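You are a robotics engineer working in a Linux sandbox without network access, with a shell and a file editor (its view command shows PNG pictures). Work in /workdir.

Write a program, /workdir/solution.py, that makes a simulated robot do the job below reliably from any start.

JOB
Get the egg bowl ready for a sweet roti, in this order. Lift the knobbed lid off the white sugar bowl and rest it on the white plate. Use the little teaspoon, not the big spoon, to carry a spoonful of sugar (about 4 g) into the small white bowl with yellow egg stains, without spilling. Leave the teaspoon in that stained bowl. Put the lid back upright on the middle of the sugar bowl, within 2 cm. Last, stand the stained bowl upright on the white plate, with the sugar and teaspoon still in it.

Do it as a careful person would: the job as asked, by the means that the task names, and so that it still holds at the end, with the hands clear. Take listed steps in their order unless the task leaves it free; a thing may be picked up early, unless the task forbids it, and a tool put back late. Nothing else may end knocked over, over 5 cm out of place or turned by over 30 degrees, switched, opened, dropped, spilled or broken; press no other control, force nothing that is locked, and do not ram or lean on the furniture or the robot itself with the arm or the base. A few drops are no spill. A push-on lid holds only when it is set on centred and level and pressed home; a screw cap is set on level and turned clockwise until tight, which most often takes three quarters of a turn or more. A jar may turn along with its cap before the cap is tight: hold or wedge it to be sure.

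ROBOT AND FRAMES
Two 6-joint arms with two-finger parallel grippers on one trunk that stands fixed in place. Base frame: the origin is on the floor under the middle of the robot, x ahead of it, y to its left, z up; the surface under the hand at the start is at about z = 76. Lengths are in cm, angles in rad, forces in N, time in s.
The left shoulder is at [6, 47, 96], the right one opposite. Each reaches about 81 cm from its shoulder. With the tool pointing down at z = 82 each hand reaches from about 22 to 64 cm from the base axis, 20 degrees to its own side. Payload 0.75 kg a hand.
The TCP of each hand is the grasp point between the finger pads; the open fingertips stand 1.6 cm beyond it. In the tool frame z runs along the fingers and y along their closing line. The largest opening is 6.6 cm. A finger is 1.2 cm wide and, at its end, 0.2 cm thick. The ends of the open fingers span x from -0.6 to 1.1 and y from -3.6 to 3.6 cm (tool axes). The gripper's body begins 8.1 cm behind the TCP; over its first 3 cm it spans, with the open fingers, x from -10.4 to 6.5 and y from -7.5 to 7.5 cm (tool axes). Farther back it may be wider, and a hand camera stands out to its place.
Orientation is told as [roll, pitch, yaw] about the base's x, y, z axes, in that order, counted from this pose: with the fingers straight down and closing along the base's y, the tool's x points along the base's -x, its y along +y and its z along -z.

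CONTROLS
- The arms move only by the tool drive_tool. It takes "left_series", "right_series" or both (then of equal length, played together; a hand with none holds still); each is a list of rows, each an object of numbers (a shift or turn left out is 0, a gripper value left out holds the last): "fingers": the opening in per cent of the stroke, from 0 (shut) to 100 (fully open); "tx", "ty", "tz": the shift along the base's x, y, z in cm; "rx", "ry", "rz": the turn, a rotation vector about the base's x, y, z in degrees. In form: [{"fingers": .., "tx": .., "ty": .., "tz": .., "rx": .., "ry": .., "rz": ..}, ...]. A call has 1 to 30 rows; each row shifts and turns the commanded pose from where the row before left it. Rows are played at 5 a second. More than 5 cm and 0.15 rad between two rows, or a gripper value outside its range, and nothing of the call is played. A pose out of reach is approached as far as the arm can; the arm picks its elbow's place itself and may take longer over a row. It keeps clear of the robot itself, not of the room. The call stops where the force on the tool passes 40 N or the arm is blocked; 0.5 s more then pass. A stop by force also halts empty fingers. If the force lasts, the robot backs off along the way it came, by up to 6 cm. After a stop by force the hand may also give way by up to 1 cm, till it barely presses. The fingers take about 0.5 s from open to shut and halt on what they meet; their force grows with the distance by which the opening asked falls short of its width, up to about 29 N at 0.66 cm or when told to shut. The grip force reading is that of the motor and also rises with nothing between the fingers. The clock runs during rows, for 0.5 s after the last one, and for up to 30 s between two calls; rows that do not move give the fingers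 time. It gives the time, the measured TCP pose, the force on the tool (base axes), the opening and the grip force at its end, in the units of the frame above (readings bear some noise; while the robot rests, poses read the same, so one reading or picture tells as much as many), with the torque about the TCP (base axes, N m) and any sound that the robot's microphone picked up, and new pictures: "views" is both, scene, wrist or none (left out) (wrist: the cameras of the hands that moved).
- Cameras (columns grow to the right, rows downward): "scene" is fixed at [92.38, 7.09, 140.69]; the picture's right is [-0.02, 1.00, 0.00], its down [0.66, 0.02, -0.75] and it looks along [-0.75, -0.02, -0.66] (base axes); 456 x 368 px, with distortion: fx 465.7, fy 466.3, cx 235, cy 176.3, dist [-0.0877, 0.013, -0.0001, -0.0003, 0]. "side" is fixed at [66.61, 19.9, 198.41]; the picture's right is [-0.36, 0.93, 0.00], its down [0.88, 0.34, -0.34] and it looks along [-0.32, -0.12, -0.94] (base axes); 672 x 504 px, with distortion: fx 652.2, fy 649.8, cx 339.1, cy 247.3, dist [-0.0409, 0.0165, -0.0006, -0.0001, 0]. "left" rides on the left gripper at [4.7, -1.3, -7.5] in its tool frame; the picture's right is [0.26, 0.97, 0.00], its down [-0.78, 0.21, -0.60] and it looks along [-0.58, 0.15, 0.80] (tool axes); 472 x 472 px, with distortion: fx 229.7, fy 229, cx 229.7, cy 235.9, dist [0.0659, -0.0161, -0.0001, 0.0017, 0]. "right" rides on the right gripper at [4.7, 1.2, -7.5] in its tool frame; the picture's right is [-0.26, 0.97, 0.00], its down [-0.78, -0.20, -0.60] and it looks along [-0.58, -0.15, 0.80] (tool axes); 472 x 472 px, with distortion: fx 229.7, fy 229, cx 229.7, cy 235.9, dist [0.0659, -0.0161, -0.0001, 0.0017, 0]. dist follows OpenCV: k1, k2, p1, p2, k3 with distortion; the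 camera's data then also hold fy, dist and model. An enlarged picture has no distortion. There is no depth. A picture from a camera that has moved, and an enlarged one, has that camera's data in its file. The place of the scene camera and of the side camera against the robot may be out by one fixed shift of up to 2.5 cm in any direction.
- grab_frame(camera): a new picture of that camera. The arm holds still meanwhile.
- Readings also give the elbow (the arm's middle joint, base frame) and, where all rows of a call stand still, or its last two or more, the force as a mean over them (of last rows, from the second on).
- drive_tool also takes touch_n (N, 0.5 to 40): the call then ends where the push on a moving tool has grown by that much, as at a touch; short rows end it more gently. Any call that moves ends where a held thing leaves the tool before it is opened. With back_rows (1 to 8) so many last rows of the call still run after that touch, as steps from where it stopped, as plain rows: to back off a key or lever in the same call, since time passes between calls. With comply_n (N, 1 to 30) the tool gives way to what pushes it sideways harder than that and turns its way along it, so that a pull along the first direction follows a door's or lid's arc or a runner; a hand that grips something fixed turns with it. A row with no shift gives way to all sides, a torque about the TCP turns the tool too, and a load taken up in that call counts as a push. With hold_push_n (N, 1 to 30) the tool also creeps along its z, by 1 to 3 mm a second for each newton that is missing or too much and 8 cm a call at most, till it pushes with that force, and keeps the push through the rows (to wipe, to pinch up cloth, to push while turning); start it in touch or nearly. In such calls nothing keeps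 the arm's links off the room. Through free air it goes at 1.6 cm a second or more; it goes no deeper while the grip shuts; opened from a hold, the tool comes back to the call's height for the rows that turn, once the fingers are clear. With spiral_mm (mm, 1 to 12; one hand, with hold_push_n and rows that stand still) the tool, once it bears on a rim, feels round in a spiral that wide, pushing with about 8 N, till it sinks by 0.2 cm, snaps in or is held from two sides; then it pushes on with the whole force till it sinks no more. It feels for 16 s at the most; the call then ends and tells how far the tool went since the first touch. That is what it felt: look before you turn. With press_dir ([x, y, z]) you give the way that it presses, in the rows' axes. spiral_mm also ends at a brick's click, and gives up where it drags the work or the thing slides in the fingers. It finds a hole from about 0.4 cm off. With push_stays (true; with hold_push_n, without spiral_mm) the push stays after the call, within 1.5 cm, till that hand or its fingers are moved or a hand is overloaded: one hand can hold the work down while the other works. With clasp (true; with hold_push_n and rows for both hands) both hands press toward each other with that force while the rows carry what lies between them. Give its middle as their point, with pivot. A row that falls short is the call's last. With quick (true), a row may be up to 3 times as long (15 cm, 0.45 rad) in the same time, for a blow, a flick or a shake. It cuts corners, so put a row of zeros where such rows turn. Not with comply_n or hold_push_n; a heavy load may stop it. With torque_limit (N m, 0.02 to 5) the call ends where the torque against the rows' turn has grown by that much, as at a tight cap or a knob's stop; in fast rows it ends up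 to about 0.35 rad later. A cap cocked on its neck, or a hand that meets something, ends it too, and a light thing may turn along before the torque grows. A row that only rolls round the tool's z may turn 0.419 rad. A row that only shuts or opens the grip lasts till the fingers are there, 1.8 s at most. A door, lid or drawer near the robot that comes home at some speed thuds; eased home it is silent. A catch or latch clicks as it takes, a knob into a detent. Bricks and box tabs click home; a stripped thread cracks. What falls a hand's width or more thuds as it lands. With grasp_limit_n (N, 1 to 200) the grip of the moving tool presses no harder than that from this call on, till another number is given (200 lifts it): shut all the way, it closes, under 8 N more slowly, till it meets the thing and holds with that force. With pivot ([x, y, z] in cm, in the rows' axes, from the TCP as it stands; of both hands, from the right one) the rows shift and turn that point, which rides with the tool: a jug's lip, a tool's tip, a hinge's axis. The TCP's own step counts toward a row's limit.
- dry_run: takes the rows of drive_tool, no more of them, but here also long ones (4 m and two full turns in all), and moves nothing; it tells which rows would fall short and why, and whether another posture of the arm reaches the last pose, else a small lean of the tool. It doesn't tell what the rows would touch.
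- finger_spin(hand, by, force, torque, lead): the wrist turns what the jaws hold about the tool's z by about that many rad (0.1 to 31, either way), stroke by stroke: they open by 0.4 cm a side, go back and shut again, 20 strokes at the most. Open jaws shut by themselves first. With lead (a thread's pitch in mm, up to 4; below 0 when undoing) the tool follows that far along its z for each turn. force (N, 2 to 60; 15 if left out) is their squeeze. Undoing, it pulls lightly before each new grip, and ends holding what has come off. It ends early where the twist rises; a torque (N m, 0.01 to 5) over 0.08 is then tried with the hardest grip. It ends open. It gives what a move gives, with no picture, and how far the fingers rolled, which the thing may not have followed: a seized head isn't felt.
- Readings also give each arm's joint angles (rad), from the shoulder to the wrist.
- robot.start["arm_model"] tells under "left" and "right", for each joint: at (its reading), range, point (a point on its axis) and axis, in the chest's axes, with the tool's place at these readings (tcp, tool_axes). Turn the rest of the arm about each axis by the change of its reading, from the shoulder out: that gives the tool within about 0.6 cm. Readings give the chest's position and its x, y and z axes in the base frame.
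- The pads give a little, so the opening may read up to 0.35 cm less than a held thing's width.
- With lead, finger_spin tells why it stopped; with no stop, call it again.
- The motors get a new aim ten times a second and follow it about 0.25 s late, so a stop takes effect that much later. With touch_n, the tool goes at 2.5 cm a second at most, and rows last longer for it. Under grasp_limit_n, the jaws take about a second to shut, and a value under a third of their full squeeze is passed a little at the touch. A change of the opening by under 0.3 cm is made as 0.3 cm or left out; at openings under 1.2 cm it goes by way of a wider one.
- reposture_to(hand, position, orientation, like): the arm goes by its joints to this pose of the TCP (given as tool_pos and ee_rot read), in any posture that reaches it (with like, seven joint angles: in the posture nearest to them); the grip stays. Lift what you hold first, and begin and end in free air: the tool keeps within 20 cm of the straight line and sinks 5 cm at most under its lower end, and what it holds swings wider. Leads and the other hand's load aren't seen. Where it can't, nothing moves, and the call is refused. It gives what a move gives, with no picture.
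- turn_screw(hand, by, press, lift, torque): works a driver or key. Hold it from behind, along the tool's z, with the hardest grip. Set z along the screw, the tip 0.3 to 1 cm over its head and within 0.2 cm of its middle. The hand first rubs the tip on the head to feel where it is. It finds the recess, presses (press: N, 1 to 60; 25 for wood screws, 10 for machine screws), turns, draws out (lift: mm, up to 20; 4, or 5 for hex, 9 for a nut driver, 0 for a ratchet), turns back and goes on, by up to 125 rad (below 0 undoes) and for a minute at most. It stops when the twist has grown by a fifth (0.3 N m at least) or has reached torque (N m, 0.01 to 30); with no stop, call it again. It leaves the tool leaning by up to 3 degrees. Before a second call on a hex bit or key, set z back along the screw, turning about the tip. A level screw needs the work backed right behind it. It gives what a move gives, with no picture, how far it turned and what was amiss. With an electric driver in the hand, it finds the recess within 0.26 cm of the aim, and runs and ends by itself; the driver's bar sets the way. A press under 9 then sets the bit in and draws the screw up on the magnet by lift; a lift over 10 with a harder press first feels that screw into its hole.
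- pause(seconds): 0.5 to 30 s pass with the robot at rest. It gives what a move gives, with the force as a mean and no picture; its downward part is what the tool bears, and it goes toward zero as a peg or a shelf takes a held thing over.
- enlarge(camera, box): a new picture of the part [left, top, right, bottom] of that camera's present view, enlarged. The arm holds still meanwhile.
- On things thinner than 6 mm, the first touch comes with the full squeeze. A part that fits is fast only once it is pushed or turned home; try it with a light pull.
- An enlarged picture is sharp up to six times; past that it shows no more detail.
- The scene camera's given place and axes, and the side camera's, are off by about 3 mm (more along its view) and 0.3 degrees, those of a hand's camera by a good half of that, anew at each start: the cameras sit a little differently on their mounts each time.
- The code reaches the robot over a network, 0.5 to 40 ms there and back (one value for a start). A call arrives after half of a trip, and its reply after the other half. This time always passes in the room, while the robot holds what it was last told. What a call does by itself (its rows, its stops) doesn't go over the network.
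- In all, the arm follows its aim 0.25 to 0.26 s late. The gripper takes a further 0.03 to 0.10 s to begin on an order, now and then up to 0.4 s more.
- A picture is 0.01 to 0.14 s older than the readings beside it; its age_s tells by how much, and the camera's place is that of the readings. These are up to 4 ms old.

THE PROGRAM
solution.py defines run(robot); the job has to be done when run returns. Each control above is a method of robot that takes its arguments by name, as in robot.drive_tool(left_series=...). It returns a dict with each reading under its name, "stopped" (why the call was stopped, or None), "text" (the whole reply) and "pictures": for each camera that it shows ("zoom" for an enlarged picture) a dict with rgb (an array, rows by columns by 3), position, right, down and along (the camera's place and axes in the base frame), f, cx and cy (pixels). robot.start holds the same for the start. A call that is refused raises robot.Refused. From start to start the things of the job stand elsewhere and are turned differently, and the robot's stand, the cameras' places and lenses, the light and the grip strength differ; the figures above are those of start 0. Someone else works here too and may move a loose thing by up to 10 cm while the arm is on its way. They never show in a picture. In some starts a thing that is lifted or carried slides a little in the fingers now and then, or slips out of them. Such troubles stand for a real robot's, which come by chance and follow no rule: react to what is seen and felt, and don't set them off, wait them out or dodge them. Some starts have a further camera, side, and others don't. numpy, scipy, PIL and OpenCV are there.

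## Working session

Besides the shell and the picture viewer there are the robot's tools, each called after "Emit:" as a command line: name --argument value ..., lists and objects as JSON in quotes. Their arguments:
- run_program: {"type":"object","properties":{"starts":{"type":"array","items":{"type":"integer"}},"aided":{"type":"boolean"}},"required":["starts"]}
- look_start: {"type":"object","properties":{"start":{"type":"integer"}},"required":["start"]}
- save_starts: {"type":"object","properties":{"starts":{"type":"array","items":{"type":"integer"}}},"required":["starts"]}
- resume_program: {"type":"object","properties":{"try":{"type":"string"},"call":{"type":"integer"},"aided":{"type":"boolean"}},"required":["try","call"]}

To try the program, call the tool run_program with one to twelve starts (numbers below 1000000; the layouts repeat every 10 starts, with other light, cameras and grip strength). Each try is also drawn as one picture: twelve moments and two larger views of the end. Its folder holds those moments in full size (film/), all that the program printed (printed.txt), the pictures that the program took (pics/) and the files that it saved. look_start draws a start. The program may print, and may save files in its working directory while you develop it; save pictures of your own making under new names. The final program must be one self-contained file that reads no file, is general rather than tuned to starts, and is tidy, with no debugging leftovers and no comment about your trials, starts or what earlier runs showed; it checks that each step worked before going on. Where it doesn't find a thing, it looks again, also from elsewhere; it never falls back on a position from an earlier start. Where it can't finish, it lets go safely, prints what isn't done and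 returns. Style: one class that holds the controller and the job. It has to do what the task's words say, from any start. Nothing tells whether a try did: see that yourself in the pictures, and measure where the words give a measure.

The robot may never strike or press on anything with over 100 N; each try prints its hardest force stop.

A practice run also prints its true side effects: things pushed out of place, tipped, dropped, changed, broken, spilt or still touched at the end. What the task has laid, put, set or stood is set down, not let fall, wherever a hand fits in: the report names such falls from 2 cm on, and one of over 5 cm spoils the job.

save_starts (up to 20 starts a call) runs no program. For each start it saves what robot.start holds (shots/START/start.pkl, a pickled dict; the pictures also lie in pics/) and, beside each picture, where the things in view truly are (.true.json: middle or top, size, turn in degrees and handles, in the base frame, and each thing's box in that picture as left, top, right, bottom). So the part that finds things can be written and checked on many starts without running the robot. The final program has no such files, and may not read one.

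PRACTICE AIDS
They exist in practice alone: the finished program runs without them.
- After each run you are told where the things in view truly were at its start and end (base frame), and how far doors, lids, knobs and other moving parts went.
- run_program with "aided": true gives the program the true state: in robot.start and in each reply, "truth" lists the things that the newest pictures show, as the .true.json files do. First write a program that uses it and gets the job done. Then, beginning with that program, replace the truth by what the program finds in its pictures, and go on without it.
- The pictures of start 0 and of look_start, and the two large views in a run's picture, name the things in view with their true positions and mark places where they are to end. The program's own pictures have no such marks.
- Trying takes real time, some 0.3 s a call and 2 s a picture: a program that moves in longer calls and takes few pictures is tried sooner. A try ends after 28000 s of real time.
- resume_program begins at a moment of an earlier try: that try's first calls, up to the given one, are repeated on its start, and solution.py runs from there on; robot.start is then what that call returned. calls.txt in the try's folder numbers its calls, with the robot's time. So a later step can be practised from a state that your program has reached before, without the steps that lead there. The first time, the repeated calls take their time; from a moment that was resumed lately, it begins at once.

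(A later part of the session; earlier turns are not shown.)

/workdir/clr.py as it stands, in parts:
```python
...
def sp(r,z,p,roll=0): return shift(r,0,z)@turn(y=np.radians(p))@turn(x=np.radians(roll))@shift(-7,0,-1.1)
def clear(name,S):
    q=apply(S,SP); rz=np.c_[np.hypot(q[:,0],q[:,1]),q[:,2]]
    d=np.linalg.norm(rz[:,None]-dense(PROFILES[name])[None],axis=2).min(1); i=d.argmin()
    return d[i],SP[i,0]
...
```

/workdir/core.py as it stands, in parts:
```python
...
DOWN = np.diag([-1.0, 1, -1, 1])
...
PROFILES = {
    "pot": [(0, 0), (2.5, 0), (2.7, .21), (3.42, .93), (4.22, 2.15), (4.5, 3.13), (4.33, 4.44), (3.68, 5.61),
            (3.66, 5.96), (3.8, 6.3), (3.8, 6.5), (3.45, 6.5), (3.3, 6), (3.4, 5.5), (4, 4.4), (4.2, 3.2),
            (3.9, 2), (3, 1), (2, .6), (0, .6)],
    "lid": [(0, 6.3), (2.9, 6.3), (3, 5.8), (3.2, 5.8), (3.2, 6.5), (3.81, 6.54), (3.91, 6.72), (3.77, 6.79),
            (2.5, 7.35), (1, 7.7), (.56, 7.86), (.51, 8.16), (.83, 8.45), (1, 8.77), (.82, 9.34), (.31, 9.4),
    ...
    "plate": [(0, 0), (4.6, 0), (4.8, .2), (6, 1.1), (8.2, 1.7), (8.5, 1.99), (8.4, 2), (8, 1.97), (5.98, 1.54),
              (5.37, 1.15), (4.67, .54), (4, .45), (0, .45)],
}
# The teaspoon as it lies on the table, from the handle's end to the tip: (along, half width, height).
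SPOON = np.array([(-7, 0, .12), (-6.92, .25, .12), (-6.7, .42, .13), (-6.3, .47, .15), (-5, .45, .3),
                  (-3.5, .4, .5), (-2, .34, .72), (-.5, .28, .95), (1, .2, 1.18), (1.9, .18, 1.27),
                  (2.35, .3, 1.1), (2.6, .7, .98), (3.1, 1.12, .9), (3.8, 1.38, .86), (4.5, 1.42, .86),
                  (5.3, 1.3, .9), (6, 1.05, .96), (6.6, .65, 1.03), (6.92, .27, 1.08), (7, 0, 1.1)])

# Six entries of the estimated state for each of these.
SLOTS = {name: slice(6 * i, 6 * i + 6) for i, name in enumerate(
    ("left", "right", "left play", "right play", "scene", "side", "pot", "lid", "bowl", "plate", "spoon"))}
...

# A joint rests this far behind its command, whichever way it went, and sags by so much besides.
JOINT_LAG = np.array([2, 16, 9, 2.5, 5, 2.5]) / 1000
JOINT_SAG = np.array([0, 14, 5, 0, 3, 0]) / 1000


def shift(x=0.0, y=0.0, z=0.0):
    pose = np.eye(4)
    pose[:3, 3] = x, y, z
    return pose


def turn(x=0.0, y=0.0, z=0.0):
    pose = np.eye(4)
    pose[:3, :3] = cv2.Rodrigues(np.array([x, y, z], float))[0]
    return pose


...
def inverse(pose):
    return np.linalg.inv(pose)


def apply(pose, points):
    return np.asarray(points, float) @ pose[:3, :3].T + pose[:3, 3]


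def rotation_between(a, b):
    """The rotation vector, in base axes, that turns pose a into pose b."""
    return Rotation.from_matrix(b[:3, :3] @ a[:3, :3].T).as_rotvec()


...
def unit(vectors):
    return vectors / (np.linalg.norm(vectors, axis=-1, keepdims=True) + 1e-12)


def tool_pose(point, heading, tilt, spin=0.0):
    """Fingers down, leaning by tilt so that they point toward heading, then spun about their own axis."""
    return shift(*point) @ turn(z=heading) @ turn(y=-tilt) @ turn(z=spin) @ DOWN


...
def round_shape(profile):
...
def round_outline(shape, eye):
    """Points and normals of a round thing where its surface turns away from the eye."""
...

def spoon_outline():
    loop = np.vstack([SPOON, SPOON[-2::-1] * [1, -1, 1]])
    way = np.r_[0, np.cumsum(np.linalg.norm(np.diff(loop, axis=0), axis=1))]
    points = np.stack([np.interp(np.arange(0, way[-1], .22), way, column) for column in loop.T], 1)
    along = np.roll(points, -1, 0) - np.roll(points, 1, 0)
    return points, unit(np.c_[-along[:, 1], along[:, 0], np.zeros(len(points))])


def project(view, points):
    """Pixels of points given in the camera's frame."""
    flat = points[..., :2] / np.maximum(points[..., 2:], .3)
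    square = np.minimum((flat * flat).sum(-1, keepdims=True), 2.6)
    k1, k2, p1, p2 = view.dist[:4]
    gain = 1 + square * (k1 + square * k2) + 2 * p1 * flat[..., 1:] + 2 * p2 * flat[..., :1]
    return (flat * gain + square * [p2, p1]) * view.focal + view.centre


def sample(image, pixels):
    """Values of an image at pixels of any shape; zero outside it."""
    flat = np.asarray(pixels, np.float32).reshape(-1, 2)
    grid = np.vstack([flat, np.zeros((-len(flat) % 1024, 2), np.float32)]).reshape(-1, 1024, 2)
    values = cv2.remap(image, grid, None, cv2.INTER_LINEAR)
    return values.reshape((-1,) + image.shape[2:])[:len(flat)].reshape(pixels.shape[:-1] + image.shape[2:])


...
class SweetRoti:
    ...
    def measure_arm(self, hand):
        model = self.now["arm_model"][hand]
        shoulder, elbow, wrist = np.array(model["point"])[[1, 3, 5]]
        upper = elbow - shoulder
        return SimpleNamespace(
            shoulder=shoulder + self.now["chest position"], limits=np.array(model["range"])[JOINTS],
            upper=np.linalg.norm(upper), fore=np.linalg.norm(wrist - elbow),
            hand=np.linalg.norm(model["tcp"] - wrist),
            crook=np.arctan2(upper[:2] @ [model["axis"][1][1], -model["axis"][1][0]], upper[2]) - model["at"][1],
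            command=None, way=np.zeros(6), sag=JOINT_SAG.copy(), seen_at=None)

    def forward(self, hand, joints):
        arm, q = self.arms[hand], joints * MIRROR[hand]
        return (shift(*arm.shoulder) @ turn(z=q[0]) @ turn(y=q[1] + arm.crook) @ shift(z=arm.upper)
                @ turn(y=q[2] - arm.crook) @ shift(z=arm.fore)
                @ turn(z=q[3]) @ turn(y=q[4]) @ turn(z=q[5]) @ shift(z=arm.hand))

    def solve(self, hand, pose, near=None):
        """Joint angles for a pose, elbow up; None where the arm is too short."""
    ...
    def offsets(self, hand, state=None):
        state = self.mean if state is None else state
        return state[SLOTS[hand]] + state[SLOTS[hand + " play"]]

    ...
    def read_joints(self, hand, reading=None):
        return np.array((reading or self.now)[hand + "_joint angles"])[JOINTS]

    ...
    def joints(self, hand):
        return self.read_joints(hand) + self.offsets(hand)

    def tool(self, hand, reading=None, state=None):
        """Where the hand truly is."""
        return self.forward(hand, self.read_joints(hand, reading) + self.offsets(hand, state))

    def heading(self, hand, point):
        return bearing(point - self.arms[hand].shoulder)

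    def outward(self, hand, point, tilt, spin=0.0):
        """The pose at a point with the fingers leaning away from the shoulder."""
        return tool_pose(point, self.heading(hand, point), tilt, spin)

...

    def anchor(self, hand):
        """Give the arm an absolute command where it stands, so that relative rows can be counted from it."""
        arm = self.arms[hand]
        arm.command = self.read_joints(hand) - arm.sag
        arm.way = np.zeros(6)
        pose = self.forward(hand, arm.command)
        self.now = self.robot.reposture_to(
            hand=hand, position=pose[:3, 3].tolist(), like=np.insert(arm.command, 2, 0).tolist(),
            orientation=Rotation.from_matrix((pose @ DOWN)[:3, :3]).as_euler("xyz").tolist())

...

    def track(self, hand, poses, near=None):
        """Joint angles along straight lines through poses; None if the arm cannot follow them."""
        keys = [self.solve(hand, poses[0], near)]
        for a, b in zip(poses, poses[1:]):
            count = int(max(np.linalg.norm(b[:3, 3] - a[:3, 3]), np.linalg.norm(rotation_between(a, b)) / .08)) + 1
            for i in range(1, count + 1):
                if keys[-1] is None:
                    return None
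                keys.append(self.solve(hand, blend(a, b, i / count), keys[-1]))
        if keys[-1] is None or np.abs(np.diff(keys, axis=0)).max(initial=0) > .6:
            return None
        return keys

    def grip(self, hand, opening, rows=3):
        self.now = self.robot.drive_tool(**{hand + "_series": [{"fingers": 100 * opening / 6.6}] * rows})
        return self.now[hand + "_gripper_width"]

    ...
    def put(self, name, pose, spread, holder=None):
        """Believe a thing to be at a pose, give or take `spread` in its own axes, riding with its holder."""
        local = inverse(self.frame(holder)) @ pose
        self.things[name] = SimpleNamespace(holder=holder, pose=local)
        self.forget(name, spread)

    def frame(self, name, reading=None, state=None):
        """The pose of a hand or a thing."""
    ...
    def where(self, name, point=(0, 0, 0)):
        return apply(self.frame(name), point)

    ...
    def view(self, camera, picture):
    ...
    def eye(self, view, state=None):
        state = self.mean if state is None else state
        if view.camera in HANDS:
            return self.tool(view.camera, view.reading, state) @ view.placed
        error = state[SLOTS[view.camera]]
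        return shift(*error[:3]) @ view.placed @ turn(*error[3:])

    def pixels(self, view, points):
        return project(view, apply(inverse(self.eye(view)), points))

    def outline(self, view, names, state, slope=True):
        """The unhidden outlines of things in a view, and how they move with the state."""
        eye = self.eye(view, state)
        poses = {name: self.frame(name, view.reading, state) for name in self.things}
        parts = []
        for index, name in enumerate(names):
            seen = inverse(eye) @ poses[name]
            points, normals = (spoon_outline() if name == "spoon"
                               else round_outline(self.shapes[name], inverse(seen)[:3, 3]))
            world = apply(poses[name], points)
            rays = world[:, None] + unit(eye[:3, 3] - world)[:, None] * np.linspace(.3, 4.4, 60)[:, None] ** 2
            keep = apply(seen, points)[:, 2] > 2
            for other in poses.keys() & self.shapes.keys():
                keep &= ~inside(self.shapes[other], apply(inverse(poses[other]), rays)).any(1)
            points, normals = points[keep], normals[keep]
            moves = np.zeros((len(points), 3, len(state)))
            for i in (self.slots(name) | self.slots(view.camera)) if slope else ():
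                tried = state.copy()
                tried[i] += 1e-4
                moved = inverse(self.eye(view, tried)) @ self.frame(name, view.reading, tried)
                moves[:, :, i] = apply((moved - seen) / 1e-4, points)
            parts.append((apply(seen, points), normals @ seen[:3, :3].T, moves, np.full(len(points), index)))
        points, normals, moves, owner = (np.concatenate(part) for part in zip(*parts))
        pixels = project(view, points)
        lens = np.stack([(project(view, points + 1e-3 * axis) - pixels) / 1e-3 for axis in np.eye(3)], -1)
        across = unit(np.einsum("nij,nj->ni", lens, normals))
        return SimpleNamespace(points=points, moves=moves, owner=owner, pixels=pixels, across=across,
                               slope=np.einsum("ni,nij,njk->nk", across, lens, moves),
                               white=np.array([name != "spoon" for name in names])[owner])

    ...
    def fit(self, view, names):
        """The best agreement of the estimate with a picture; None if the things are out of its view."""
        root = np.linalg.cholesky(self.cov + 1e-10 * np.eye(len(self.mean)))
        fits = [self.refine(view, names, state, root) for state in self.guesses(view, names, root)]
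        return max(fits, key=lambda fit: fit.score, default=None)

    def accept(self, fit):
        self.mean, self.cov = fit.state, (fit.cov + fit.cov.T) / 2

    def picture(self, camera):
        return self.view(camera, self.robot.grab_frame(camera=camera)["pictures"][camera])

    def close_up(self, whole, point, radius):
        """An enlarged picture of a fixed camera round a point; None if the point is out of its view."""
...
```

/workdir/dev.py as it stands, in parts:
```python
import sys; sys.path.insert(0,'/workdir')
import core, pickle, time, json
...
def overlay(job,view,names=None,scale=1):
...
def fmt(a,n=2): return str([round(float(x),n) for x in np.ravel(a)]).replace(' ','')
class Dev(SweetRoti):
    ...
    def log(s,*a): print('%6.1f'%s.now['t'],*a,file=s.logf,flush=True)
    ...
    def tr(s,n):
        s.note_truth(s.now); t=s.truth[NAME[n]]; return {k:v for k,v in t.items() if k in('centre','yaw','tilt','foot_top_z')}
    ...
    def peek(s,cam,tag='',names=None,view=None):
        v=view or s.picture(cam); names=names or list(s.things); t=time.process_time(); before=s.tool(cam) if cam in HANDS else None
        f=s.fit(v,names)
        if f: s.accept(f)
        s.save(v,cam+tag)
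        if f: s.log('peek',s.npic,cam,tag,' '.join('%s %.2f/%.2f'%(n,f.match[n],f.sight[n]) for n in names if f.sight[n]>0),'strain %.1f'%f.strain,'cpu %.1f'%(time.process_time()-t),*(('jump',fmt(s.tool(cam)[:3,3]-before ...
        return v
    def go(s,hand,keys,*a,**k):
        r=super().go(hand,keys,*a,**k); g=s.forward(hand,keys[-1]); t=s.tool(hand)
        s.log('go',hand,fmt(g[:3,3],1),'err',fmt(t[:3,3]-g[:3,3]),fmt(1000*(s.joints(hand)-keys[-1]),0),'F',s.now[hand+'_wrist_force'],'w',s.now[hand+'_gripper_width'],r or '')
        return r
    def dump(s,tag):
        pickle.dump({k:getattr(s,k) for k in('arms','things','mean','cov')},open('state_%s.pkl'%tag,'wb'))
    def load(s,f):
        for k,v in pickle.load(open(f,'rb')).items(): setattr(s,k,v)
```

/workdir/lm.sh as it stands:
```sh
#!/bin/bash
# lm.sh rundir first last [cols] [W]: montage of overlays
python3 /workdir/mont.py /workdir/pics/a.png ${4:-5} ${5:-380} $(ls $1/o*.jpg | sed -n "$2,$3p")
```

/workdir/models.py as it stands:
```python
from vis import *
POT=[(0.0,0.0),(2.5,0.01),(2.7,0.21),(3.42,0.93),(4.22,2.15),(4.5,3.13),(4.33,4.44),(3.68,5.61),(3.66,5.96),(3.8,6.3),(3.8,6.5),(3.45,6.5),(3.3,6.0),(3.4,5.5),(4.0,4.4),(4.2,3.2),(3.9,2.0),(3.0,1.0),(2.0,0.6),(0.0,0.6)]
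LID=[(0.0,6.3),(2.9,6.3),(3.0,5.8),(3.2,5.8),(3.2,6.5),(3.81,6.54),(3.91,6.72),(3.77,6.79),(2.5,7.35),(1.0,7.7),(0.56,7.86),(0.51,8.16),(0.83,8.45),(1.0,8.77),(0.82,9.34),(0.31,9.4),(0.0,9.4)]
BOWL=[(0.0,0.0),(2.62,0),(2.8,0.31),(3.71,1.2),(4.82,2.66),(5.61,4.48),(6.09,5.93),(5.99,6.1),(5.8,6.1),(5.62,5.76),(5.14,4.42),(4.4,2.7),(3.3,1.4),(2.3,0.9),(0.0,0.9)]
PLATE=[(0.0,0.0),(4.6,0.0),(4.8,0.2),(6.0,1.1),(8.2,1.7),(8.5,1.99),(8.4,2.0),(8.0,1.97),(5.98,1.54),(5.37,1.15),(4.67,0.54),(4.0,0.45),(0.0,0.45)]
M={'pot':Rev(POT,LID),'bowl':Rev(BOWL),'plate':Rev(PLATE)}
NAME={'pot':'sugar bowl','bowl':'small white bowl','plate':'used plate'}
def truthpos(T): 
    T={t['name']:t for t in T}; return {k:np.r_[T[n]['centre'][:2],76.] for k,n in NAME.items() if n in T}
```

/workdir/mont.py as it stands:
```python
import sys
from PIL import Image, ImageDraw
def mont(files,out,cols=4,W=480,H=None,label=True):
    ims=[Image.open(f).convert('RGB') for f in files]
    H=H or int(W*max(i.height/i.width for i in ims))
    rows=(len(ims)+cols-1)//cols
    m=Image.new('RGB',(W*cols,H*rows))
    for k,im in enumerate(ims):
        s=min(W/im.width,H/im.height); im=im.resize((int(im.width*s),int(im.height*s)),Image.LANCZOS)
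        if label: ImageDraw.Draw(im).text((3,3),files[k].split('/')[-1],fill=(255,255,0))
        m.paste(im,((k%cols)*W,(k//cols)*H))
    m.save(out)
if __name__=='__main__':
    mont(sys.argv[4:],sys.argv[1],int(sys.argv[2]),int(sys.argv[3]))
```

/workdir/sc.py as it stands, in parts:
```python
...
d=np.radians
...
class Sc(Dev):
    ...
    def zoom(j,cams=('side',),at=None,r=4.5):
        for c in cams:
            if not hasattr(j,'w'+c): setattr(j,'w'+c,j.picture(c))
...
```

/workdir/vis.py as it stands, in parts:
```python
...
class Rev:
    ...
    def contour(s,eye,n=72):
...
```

```bash
cd /workdir && python - <<'EOF'
s=open('core.py').read()
a=s.index('# A joint rests this far'); b=s.index('def shift(')
s=s[:a]+'''# A joint rests this far behind its command, whichever way it went, and sags by so much besides.
JOINT_LAG = np.array([3, 4.5, 8.5, 2.5, 5.5, 2.5]) / 1000
JOINT_SAG = np.array([0, -2, 7.5, 0, 2, 0]) / 1000
BIAS_LIMIT = np.array([4, 20, 16, 3, 16, 3]) / 1000


class Setback(Exception):
    """A step has not gone as it should; it may be tried again."""


'''+s[b:]
s=s.replace("command=None, way=np.zeros(6), sag=JOINT_SAG.copy(), seen_at=None)","command=None, bias=np.zeros(6), seen_at=None)")
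a=s.index('    def anchor('); b=s.index('    def track(')
s=s[:a]+'''    def command_for(self, hand, joints, way):
        """The command under which the joints come to rest at these readings, having gone the given way."""
        arm, fore = self.arms[hand], joints[1] + joints[2]
        load = np.sin([joints[1] + arm.crook, fore, fore + joints[4] * np.cos(joints[3])]) @ [.45, .4, .15]
        shoulder = load * np.eye(6)[1]
        return joints - JOINT_SAG - .038 * shoulder - arm.bias + way * (JOINT_LAG + .023 * np.abs(shoulder))

    def anchor(self, hand):
        """Give the arm an absolute command where it stands, so that relative rows can be counted from it."""
        arm = self.arms[hand]
        arm.command = self.command_for(hand, self.read_joints(hand), 0)
        pose = self.forward(hand, arm.command)
        self.now = self.robot.reposture_to(
            hand=hand, position=pose[:3, 3].tolist(), like=np.insert(arm.command, 2, 0).tolist(),
            orientation=Rotation.from_matrix((pose @ DOWN)[:3, :3]).as_euler("xyz").tolist())

    def play(self, hand, commands):
        """Send joint commands as rows."""
        arm = self.arms[hand]
        rows, before = [], self.forward(hand, arm.command)
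        for command in commands:
            pose = self.forward(hand, command)
            step = np.r_[pose[:3, 3] - before[:3, 3], np.degrees(rotation_between(before, pose))]
            parts = int(np.ceil(max(np.linalg.norm(step[:3]) / 4.8, np.linalg.norm(step[3:]) / 8.3, 1)))
            rows += [dict(zip(("tx", "ty", "tz", "rx", "ry", "rz"), (step / parts).tolist())) for _ in range(parts)]
            before = pose
        arm.command = commands[-1]
        for first in range(0, len(rows), 30):
            self.now = self.robot.drive_tool(**{hand + "_series": rows[first:first + 30]})
            if self.now["stopped"]:
                arm.command = None
                raise Setback("the %s arm was stopped: %s" % (hand, self.now["stopped"]))

    def follow(self, hand, keys, speed):
        """Go through true joint angles at up to `speed` cm a row, easing in and out and leading each joint's lag."""
        if self.arms[hand].command is None:
            self.anchor(hand)
        keys = np.vstack([self.read_joints(hand), np.array(keys) - self.offsets(hand)])
        length = np.r_[0, np.cumsum(np.linalg.norm(np.diff(keys, axis=0) * [55, 45, 30, 15, 18, 12], axis=1) + 1e-6)]
        count = int(np.ceil(1.5 * length[-1] / speed)) + 1
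        calls = int(np.ceil(count / 28))
        part = np.arange(1, count // calls + 1) / (count // calls)
        for call in range(calls):
            along = length[-1] * (call + part * part * (3 - 2 * part)) / calls
            path = np.stack([np.interp(along, length, column) for column in keys.T], 1)
            commands, resting, way = [], self.read_joints(hand), np.zeros(6)
            for point, ahead in zip(path, np.vstack([path[1:], path[-1]])):
                moves = np.abs(ahead - resting) > .0015
                way = np.where(moves, np.sign(ahead - resting), way)
                resting = np.where(moves, ahead, resting)
                commands.append(self.command_for(hand, point, way))
            self.play(hand, commands)

    def go(self, hand, keys, speed=3.0, within=None, free=True):
        """Follow joint angles. In free air the miss teaches the arm's bias, and is trimmed to `within` cm."""
        arm, goal = self.arms[hand], keys[-1]
        for attempt in range(5):
            self.follow(hand, keys, speed)
            if free:
                miss = np.clip(self.joints(hand) - goal, -.012, .012)
                arm.bias = np.clip(arm.bias + (.4 if attempt else .2) * miss, -BIAS_LIMIT, BIAS_LIMIT)
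            a, b = self.tool(hand), self.forward(hand, goal)
            if within is None or max(np.linalg.norm(a[:3, 3] - b[:3, 3]),
                                     8 * np.linalg.norm(rotation_between(a, b))) < within:
                return
            keys, speed = [goal], .5

'''+s[b:]
open('core.py','w').write(s)
s=open('dev.py').read()
s=s.replace("r=super().go(hand,keys,*a,**k);","t0=s.now['t']; r=super().go(hand,keys,*a,**k);").replace("r or '')","'dt %.1f'%(s.now['t']-t0))")
s=s.replace("for k,v in pickle.load(open(f,'rb')).items(): setattr(s,k,v)","""for k,v in pickle.load(open(f,'rb')).items(): setattr(s,k,v)
        for a in s.arms.values():
            if not hasattr(a,'bias'): a.bias=np.zeros(6)""")
open('dev.py','w').write(s)
EOF
python -c "
import pickle,numpy as np
print(np.round(pickle.load(open('shots/0/start.pkl','rb'))['arm_model']['right']['range'],2).tolist())"
cat > solution.py <<'EOF'
import sys; sys.path.insert(0,'/workdir')
from sc import *
def run(robot):
    j=Sc(robot,'/workdir/runs/005_start6/state_lid.pkl'); L='left'
    def to(h,pose,**k): return j.go(h,[j.solve(h,pose,j.joints(h))],**k)
    def line(h,*poses,**k): return j.go(h,j.track(h,[j.tool(h),*poses],j.joints(h))[1:],**k)
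    tilt=d(42)
    def grasp():
        S=j.frame('spoon')
        tip=tool_pose((-3.8,0,0),0,tilt)
        low=min(apply(tip,[(.8,0,1.55),(-.23,0,1.55)])[:,2])
        return S@shift(z=-low+.0)@shift(x=-(apply(tip,(.3,0,1.2))[0]+3.8))@tip
    to(R,shift(z=9)@grasp()@shift(z=-3),speed=4); j.peek(R)
    to(R,grasp()@shift(z=-4),within=.3); j.grip(R,2.6); j.peek(R)
    to(R,shift(z=1.0)@grasp(),speed=1,within=.2); j.peek(R)
    to(R,shift(z=-.2)@grasp(),speed=.5,free=False); j.peek(R)
    j.log('rel',fmt((inverse(grasp())@j.tool(R))[:3,3]))
    j.log('width',j.grip(R,0),j.now['right_gripper_force']); j.peek(R); j.log(j.tr('spoon'),fmt(j.where('spoon',(0,0,.7))))
    j.put('spoon',j.frame('spoon'),[.2,.1,.2,.03,.05,.02],R)
    line(R,shift(z=10)@j.tool(R)); j.peek(R); j.log(j.tr('spoon'),fmt(j.where('spoon',(0,0,.7))))
    j.path([(0,14,20)]); j.peek(R)
    j.path([(1.5,8.5,35)],within=.25)
    pot=j.where('pot'); hd=j.heading(L,pot); out=np.array([np.cos(hd),np.sin(hd),0])
    to(L,j.outward(L,pot-20*out+[0,0,22],d(20))); j.peek(L)
    to(L,j.outward(L,pot-15*out+[0,0,15],d(35))); j.peek(L); j.log(j.tr('spoon'),fmt(j.where('spoon',(0,0,.7))))
    for c in('scene','side'):
        j.peek(c,view=j.close_up(j.picture(c),j.where('spoon',(3,0,0)),8)); j.log(fmt(j.where('spoon',(0,0,.7))),np.degrees(np.arcsin(-j.frame('spoon')[2,0])))
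    j.dump('spoon')
EOF
```

```text
[[-3.05, 3.05], [-1.82, 1.22], [0.0, 0.0], [0.03, 3.11], [-3.05, 3.05], [-1.83, 2.2], [-3.05, 3.05]]
```

Emit:
resume_program --try "005_start6" --call 55 --aided true

```text
start 6: the program ran to its end; ended at 124 s after 26 calls; force stops 0; side effects: teaspoon is still touched; picture: runs/011_start6/film.png
truly, at the start (base frame, cm): sugar bowl lid middle [43.0, -15.0, 83.6], turned 90.0 degrees; used plate middle [41.3, 22.6, 77.0], turned 150.0 degrees; teaspoon middle [32.3, -0.3, 76.7], turned 86.0 degrees; sugar bowl middle [43.0, -15.0, 79.2], turned 90.0 degrees; small white bowl middle [49.0, -1.9, 79.1], turned 90.0 degrees; eggshell chip middle [52.0, 6.6, 76.2], turned 90.0 degrees; steel spoon middle [55.4, -8.8, 76.7], turned 27.0 degrees
truly, at the end (base frame, cm): sugar bowl lid middle [41.9, 22.2, 78.4], turned 114.0 degrees; used plate middle [41.3, 22.6, 77.0], turned 150.0 degrees; teaspoon middle [39.4, -17.8, 88.0], turned 41.0 degrees; sugar bowl middle [43.0, -14.9, 79.2], turned 90.0 degrees; small white bowl middle [49.0, -1.9, 79.1], turned 90.0 degrees; eggshell chip middle [52.0, 6.6, 76.2], turned 90.0 degrees; steel spoon middle [55.4, -8.8, 76.7], turned 27.0 degrees; big-blistered roti middle [62.3, -33.2, 80.4]; square steel pan middle [66.0, 7.4, 81.0], turned 56.0 degrees; blue paper slip middle [71.4, 6.5, 76.0], its own corners [[72.1, 3.5, 76.0], [73.2, 9.1, 76.0], [70.7, 9.5, 76.0], [69.6, 3.9, 76.0]], 100% lying open; gas knob middle [29.3, -49.3, 66.0], turned to 0.0 degrees (shut 0.0, open 150.0); dark-freckled roti middle [61.7, -49.7, 80.3]; fried dough scrap middle [76.6, -18.1, 79.8], turned 90.0 degrees; large square roti middle [79.0, -29.6,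 80.3]
truly, parts that move: gas knob turns from 0 (shut) to 150 (open) degrees: 0 at the start, 0 to 0 on the way, 0 at the end
```

```bash
cd /workdir && cut -c1-200 runs/011_start6/log.txt | sed 's/ dq .*//; s/cpu [0-9.]*//' ; ./lm.sh runs/011_start6 8 11 2 600
```

```text
  92.7 go right [31.9,-6.6,88.9] err [-0.08,0.04,0.01] [4.0,-1.0,-3.0,-18.0,-0.0,18.0] F [2.1, 0.5, 4.9] w 6.6 dt 3.8
  92.7 peek 1 right  bowl 0.81/0.47 plate 0.89/0.89 spoon 0.52/0.86 lid 0.59/1.00 strain 1.3  jump [-0.15,0.12,0.13] [0.2,0.2,0.2]
  95.2 go right [31.8,-7.3,80.7] err [0.15,-0.1,0.03] [-2.0,-2.0,-0.0,-9.0,-4.0,5.0] F [0.9, 2.4, 4.8] w 6.6 dt 2.5
  96.5 peek 2 right  bowl 0.00/0.03 plate 0.66/0.42 spoon 0.44/0.91 lid 0.44/0.74 strain 0.9  jump [-0.13,-0.03,-0.06] [-0.1,0.0,0.3]
 100.5 go right [32.0,-4.6,78.7] err [-0.04,-0.04,-0.11] [0.0,2.0,-0.0,-6.0,-1.0,-2.0] F [2.5, 3.7, 0.3] w 2.59 dt 4.0
 100.5 peek 3 right  bowl 0.00/0.02 plate 0.74/0.36 spoon 0.45/0.93 lid 0.37/0.68 strain 1.0  jump [0.01,0.05,0.08] [0.2,0.1,-0.1]
 102.7 go right [32.0,-4.6,77.5] err [0.04,0.01,0.1] [-1.0,-2.0,-0.0,-2.0,0.0,-2.0] F [-4.1, -4.7, 7.1] w 2.59 dt 2.2
 102.7 peek 4 right  plate 0.86/0.32 spoon 0.41/0.89 lid 0.40/0.76 strain 0.5  jump [0.01,-0.02,-0.0] [-0.0,-0.1,0.1]
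 102.7 rel [0.09,-0.06,0.07]
 104.3 width 0.72 30.8
 104.3 peek 5 right  spoon 0.42/0.14 strain 0.1  jump [-0.0,0.0,0.0] [0.0,0.0,-0.0]
 104.3 {'centre': [32.3, -0.3, 76.7], 'yaw': 86.0, 'tilt': 1, 'foot_top_z': [76.0, 77.4]} [32.29,-0.26,76.7]
 106.7 go right [32.1,-4.6,87.6] err [-0.07,0.03,0.16] [0.0,-3.0,-3.0,-12.0,8.0,6.0] F [0.9, 0.4, -8.6] w 0.72 dt 2.4
 106.7 peek 6 right  bowl 0.84/0.43 plate 0.00/0.01 spoon 0.56/0.15 strain 0.8  jump [-0.0,0.06,0.08] [0.1,-0.0,0.1]
 106.7 {'centre': [32.3, -0.3, 86.9], 'yaw': 86.0, 'tilt': 1, 'foot_top_z': [86.1, 87.6]} [32.23,-0.22,86.88]
 111.2 go right [35.1,-21.9,94.4] err [-0.3,-0.28,-0.37] [-3.0,-2.0,13.0,8.0,0.0,-12.0] F [5.3, 5.5, -4.3] w 0.72 dt 4.5
 111.2 {'centre': [37.6, -19.8, 91.5], 'yaw': 41.0, 'tilt': 21, 'foot_top_z': [88.3, 94.7]} [37.56,-19.67,91.61] tip [-0.47,0.04,13.52] {'centre': [43.0, -14.9, 79.2], 'yaw': 90.0, 'tilt': 0, 'foot_to
 111.2 peek 7 right  pot 0.71/0.49 spoon 0.42/0.15 strain 0.6  jump [0.08,-0.01,0.04] [-0.0,-0.2,-0.0]
 113.9 go right [37.4,-19.9,91.5] err [-0.02,0.04,-0.02] [1.0,-0.0,1.0,0.0,-2.0,-1.0] F [-10.1, -9.9, -1.2] w 0.72 dt 2.7
 113.9 {'centre': [39.4, -17.9, 88.1], 'yaw': 41.0, 'tilt': 36, 'foot_top_z': [83.4, 92.8]} [39.58,-17.86,88.17] tip [1.52,0.07,8.49] {'centre': [43.0, -14.9, 79.2], 'yaw': 90.0, 'tilt': 0, 'foot_top_
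 121.0 go left [32.7,2.2,98.0] err [-0.08,-0.17,-0.08] [4.0,6.0,-6.0,-2.0,3.0,2.0] F [-9.0, 16.4, -3.0] w 6.55 dt 7.1
 121.0 peek 8 left  pot 0.67/1.00 bowl 0.90/0.86 spoon 0.43/0.88 strain 1.8  jump [-0.04,-0.11,0.03] [-0.3,0.2,0.1]
 123.3 go left [35.3,-2.1,91.0] err [0.07,-0.18,0.11] [1.0,5.0,-14.0,-1.0,11.0,1.0] F [2.0, -4.7, 6.3] w 6.55 dt 2.3
 123.3 peek 9 left  pot 0.72/1.00 bowl 0.90/0.88 spoon 0.30/0.75 strain 0.8  jump [-0.01,-0.01,0.03] [0.0,-0.1,-0.1]
 123.3 {'centre': [39.4, -17.8, 88.0], 'yaw': 41.0, 'tilt': 36, 'foot_top_z': [83.3, 92.7]} [39.56,-17.73,87.87]
 123.3 peek 10 scene  pot 0.51/0.96 bowl 0.75/0.35 spoon 0.28/1.00 strain 0.9  [0.02,-0.43,-1.68]
 123.3 [39.56,-17.74,87.86] 36.194282881782165
 123.3 peek 11 side  pot 0.38/0.83 bowl 0.99/0.05 spoon 0.52/0.89 strain 1.6  [-0.27,0.56,-2.13]
 123.3 [39.57,-17.79,87.9] 36.166374380535046
```

View /workdir/pics/a.png

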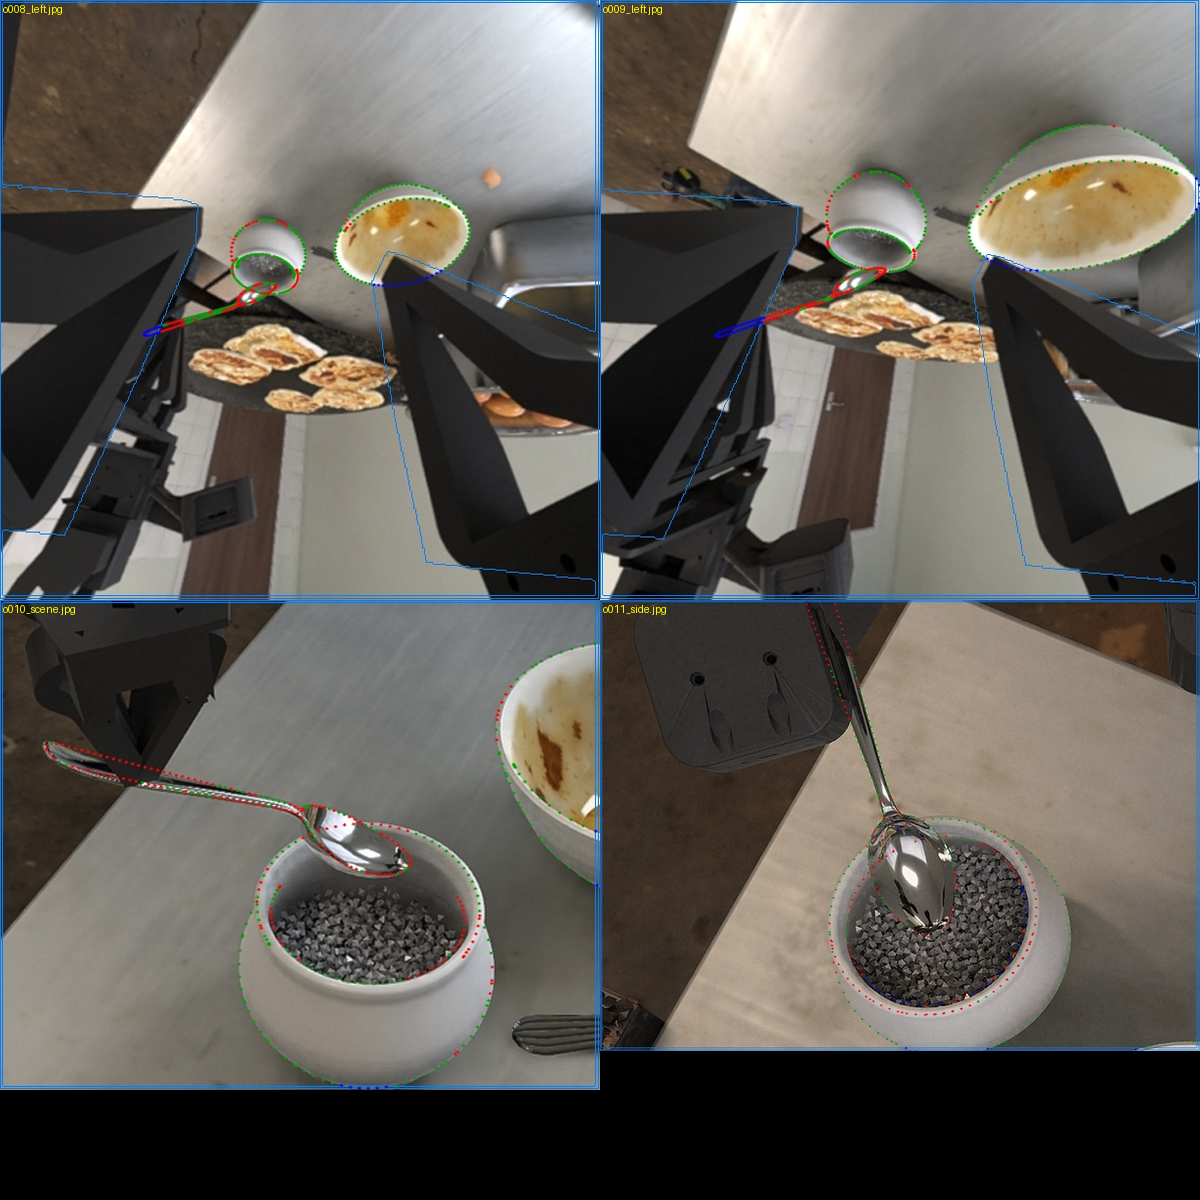

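```bash
cd /workdir && tail -4 runs/011_start6/calls.txt; ls runs/011_start6/pics | tail -8 | tr '\n' ' '; cat > off.py <<'EOF'
from dev import *
from PIL import Image
class Fake:
    def __init__(s,n=0): s.start=pickle.load(open('/workdir/shots/%d/start.pkl'%n,'rb'))
def offline(state=None,n=0):
    import os; c=os.getcwd(); os.chdir('/tmp'); j=Dev(Fake(n),state and '/workdir/'+state); os.chdir(c); return j
def pic(f):
    p=json.load(open(f.replace('.png','.json'))); p['rgb']=np.array(Image.open(f).convert('RGB')); return p
EOF
cat runs/011_start6/pics/$(ls runs/011_start6/pics | grep zoom.json | tail -1); grep -n "def \|^[a-zA-Z]" fitp.py | head -30
```

```text
78 123.6 s grab_frame
79 123.7 s enlarge
80 124.0 s grab_frame
81 124.1 s enlarge
097_scene.json 097_scene.png 098_zoom.json 098_zoom.png 099_side.json 099_side.png 100_zoom.json 100_zoom.png {"position": [58.15, 14.17, 163.34], "right": [-0.397, 0.9178, 0.0], "down": [0.867, 0.375, -0.3282], "along": [-0.3013, -0.1303, -0.9446], "f": 2512.5, "cx": 1021.1, "cy": 296.4, "age_s": 0.047}1:from fith import *
2:import models
3:V=pickle.load(open('views.pkl','rb')); H=pickle.load(open('hand.pkl','rb'))
4:views=[]
5:for i in range(0,18,3): views.append(dict(cams={n:c for n,c,q,p in V[i:i+3]},P={n:p for n,c,q,p in V[i:i+3]},x=np.r_[-(V[i+2][2]-V[i+2][3]),0,0,0],sg=np.array([2,2,2,.005,.005,.005]),about=V[i][1].pos))
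6:for r in H:
8:print(len(views))
9:prof={'pot':[np.array(POT,float),np.array(LID,float)],'bowl':[np.array(BOWL,float)],'plate':[np.array(PLATE,float)]}
10:init=copy.deepcopy(prof)
11:idx={};k=0
12:for n in prof:
14:NP=k
15:for it in range(12):
38:    def fix(n,i,a): wp[idx[n]+2*i+a]=1e6
46:for v in views[:6]: print(v['x'][:3].round(2),np.degrees(v['x'][3:]).round(2))
47:for nm,p in zip(('POT','LID','BOWL','PLATE'),prof['pot']+prof['bowl']+prof['plate']): print(nm+'='+str([tuple(float(a) for a in x.round(2)) for x in p]).replace(' ',''))
48:ims=[]
49:for v in (views[0],views[4]):
52:cv2.imwrite('pics/a.png',np.vstack([np.hstack(ims[i:i+3]) for i in (0,3)]))
54:out=[];ims=[]
55:for k,st in enumerate((3,5,19)):
65:pickle.dump(out,open('spoonviews.pkl','wb'))
66:cv2.imwrite('pics/b.png',np.vstack([np.hstack(ims[i:i+2]) for i in (0,2,4)]))
```

```bash
cd /workdir && cat > rs.py <<'EOF'
from off import *
j=offline('runs/011_start6/state_spoon.pkl'); S=j.frame('spoon')
# reading of the right hand at the dump: rebuild from logged tool pose
import re
out=[]
for cam,f in(('scene','098'),('side','100')):
    v=j.view(cam,pic(f'runs/011_start6/pics/{f}_zoom.png'))
    S=shift(39.57,-17.79,87.9)@turn(z=np.radians(41))@turn(y=np.radians(36.17))@shift(z=-.7)
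    e=apply(inverse(S),j.eye(v)[:3,3]); print(e/np.linalg.norm(e))
    k=85; u=np.arange(-7.6,7.7,1/k)
    if cam=='scene':
        w=np.arange(2.4,-1.0,-1/k); G=np.stack(np.broadcast_arrays(u[None],0,w[:,None]),-1)
    else:
        w=np.arange(1.8,-1.8,-1/k); G=np.stack(np.broadcast_arrays(u[None],w[:,None],np.interp(u,SPOON[:,0],SPOON[:,2])[None]),-1)
    im=np.ascontiguousarray(sample(v.image,j.pixels(v,apply(S,G)))[...,::-1]).astype(np.uint8)
    for a in range(-7,8):
        for b in np.arange(-2,3,.5): cv2.circle(im,(int((a+7.6)*k),int((w[0]-b)*k)),2 if b%1==0 else 1,(0,255,255),-1)
    P,_=spoon_outline()
    for p in P:
        q=p+(p-e)/(p-e)[1]*-p[1] if cam=='scene' else p
        cv2.circle(im,(int((q[0]+7.6)*k),int((w[0]-q[2 if cam=='scene' else 1])*k)),2,(0,0,255),-1)
    out.append(im)
cv2.imwrite('pics/a.png',np.vstack(out))
EOF
python rs.py
```

```text
[-0.52791504 -0.69802287  0.48380759]
[-0.1794627   0.15112784  0.9720872 ]
```

View /workdir/pics/a.png

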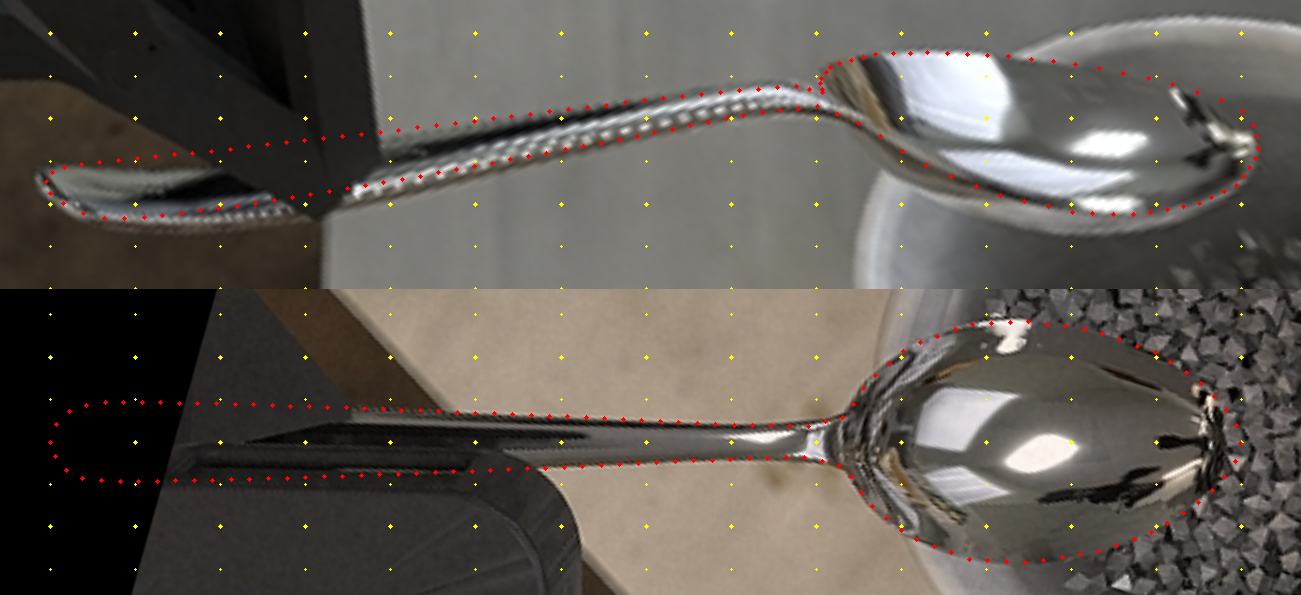

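```bash
cd /workdir && python - <<'EOF'
s=open('core.py').read()
a=s.index('SPOON = np.array'); b=s.index('# Six entries')
s=s[:a]+'''SPOON = np.array([(-7, 0, .22), (-6.92, .25, .2), (-6.7, .41, .15), (-6.2, .47, .1), (-5, .45, .13),
                  (-4, .41, .24), (-3, .37, .42), (-2, .33, .63), (-.5, .27, .95), (1, .2, 1.2), (1.8, .19, 1.27),
                  (2.35, .3, 1.1), (2.6, .7, .98), (3.1, 1.12, .9), (3.8, 1.38, .86), (4.5, 1.42, .86),
                  (5.3, 1.3, .9), (6, 1.05, .96), (6.6, .62, 1.03), (6.88, .25, 1.08), (6.95, 0, 1.1)])

'''+s[b:]
a=s.index('def spoon_outline'); b=s.index('def project')
s=s[:a]+'''def spoon_outline(eye):
    """Points and normals of the spoon's edge, and of its bowl's underside where that turns away from the eye."""
    loop = np.vstack([SPOON, SPOON[-2::-1] * [1, -1, 1]])
    way = np.r_[0, np.cumsum(np.linalg.norm(np.diff(loop, axis=0), axis=1))]
    edge = np.stack([np.interp(np.arange(0, way[-1], .22), way, column) for column in loop.T], 1)
    along = np.roll(edge, -1, 0) - np.roll(edge, 1, 0)
    across = unit(np.cross(along, edge - eye))
    middle, size = np.array([4.62, 0, .92]), np.array([2.25, 1.38, .8])
    ray = unit((eye - middle) / size)
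    level = unit(np.cross(ray, [0, 0, 1]))
    angles = np.linspace(0, 2 * np.pi, 44, endpoint=False)[:, None]
    ring = np.cos(angles) * level + np.sin(angles) * np.cross(ray, level)
    ring = ring[ring[:, 2] < -.45]
    return np.vstack([edge, middle + ring * size]), np.vstack([across, unit(ring / size)])


'''+s[b:]
s=s.replace('''            points, normals = (spoon_outline() if name == "spoon"
                               else round_outline(self.shapes[name], inverse(seen)[:3, 3]))''','''            points, normals = self.contour(name, inverse(seen)[:3, 3])''')
s=s.replace('''    def outline(self, view''','''    def contour(self, name, eye):
        return spoon_outline(eye) if name == "spoon" else round_outline(self.shapes[name], eye)

    def outline(self, view''')
open('core.py','w').write(s)
EOF
cat > rp.py <<'EOF'
from off import *
import itertools
j=offline('runs/011_start6/state_spoon.pkl'); del j.things['spoon']
V=[j.view(c,pic(f'runs/{f}_zoom.png')) for c,f in(('scene','011_start6/pics/098'),('side','011_start6/pics/100'),('scene','005_start6/pics/065'),('side','005_start6/pics/066'),('side','007_start6/pics/139'))]
for c in('scene','side'): j.cov[SLOTS[c],SLOTS[c]]+=np.diag([.02,.02,.02,0,0,0])
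def prof(ro,ri,zt,rn,zn): return [(0, 0), (2.5, 0), (2.7, .21), (3.42, .93), (4.22, 2.15), (4.5, 3.13), (4.33, 4.44), (rn+.04, zn-.3),(rn,zn),(ro,zt-.3),(ro,zt),(ri,zt),(ri-.03,zt-.5),(3.4,5.5),(4,4.4),(4.2,3.2),(3.9,2),(3,1),(2,.6),(0,.6)]
def score(p):
    j.shapes['pot']=round_shape(prof(*p)); F=[j.fit(v,['pot']) for v in V]; return sum(f.score for f in F),[round(f.match['pot'],2) for f in F]
p=np.array([3.8,3.45,6.5,3.66,5.95]); best,m=score(p); print(best,m)
for step in(.1,.1,.05,.05,.03):
    for i in range(5):
        for sgn in(1,-1):
            q=p.copy(); q[i]+=sgn*step; s,m=score(q)
            if s>best: best,p,bm=s,q,m; break
    print(p.round(2),round(best),bm)
j.shapes['pot']=round_shape(prof(*p)); ims=[]
for v in V[:2]: j.accept(j.fit(v,['pot'])); ims.append(cv2.resize(overlay(j,v,['pot'],1.5)[150:,150:],None,fx=1,fy=1))
h=min(i.shape[0] for i in ims); cv2.imwrite('pics/a.png',np.hstack([i[:h] for i in ims]))
EOF
time python rp.py
```

```text
249.87414341195785 [np.float64(0.68), np.float64(0.57), np.float64(0.62), np.float64(0.52), np.float64(0.48)]
[3.9  3.55 6.6  3.76 6.05] 418 [np.float64(0.83), np.float64(0.69), np.float64(0.81), np.float64(0.67), np.float64(0.69)]
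[3.9  3.55 6.6  3.76 6.05] 418 [np.float64(0.83), np.float64(0.69), np.float64(0.81), np.float64(0.67), np.float64(0.69)]
[3.9  3.55 6.6  3.76 6.  ] 423 [np.float64(0.83), np.float64(0.7), np.float64(0.81), np.float64(0.68), np.float64(0.71)]
[3.9  3.55 6.6  3.76 6.  ] 423 [np.float64(0.83), np.float64(0.7), np.float64(0.81), np.float64(0.68), np.float64(0.71)]
[3.9  3.52 6.6  3.76 6.  ] 423 [np.float64(0.83), np.float64(0.72), np.float64(0.82), np.float64(0.69), np.float64(0.72)]
real	0m24.128s
user	0m47.500s
sys	0m0.084s
```

View /workdir/pics/a.png

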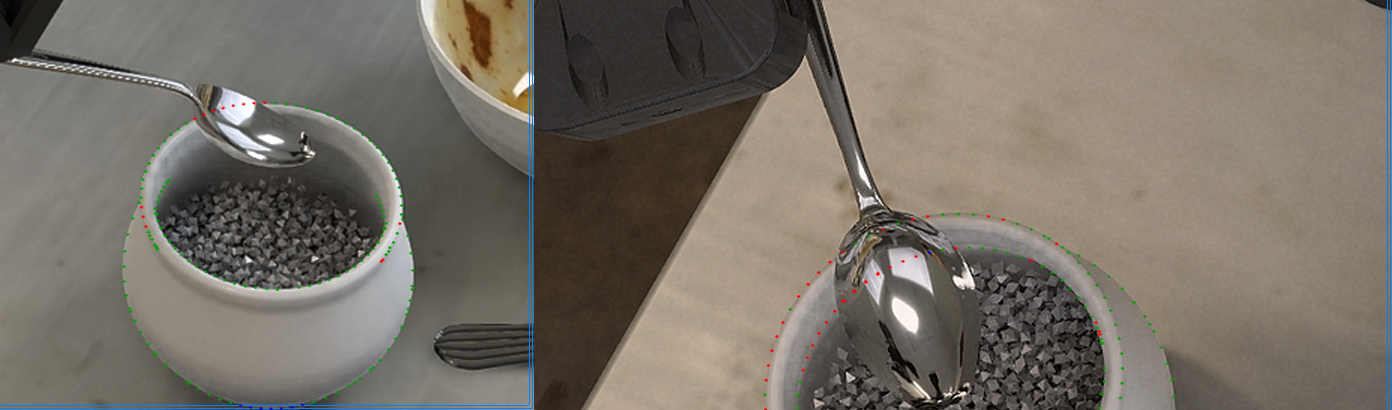

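```bash
cd /workdir && python - <<'EOF'
s=open('core.py').read()
a=s.index('    "pot": ['); b=s.index('    "lid": [')
s=s[:a]+'''    "pot": [(0, 0), (2.5, 0), (2.7, .21), (3.42, .93), (4.22, 2.15), (4.5, 3.13), (4.33, 4.44), (3.8, 5.7),
            (3.76, 6), (3.9, 6.3), (3.9, 6.58), (3.52, 6.58), (3.49, 6.1), (3.42, 5.6), (4, 4.4), (4.2, 3.2),
            (3.9, 2), (3, 1), (2, .6), (0, .6)],
'''+s[b:]
s=s.replace("(5.37, 1.15), (4.67, .54), (4, .45), (0, .45)]","(5.37, 1.18), (4.67, .66), (4, .6), (0, .6)]")
open('core.py','w').write(s)
s=open('solution.py').read()
s=s.replace('-3.8,0,0','-2.8,0,0').replace('+3.8)','+2.8)').replace("shift(z=-.2)@grasp()","shift(z=-.1)@grasp()")
s=s[:s.index("    to(L,j.outward(L,pot-20")]+'''    for c in('scene','side'):
        j.peek(c,view=j.close_up(j.picture(c),j.where('spoon',(3,0,0)),8)); j.log(fmt(j.where('spoon',(0,0,.7))),np.degrees(np.arcsin(-j.frame('spoon')[2,0])))
    j.dump('spoon'); j.log('DUMP')
    j.path([(1.6,6,45),(.5,3.6,55)],speed=1.5,within=.2)
    j.path([(.8,1.5,55),(2.2,1.4,48),(3.0,2.1,41),(3.2,3,34),(3.1,4,27),(2.7,5,21)],speed=1.2,free=False); j.zoom(('scene',))
    for p in(28,32,36,40,44):
        j.path([(2.2,5,p)],speed=1); j.zoom(('scene',))
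'''
open('solution.py','w').write(s)
EOF
python - <<'EOF'
from clr import *
for w in [(1.6,6,45),(.5,3.6,55),(.8,1.5,55),(2.2,1.4,48),(3.0,2.1,41),(3.2,3,34),(3.1,4,27),(2.7,5,21),(2.2,5,28),(2.3,6.3,10),(2.3,7.5,0)]: print(w,np.round(clear('pot',sp(*w)),2).tolist(),end='; ')
EOF
```

```text
(1.6, 6, 45) [1.86, 7.0]; (0.5, 3.6, 55) [1.08, 3.0]; (0.8, 1.5, 55) [0.54, 0.2]; (2.2, 1.4, 48) [0.5, -0.8]; (3.0, 2.1, 41) [0.56, -1.0]; (3.2, 3, 34) [0.51, -0.8]; (3.1, 4, 27) [0.52, -0.2]; (2.7, 5, 21) [0.66, 0.4]; (2.2, 5, 28) [1.3, 0.8]; (2.3, 6.3, 10) [0.72, 1.0]; (2.3, 7.5, 0) [0.85, 0.8]; 
```

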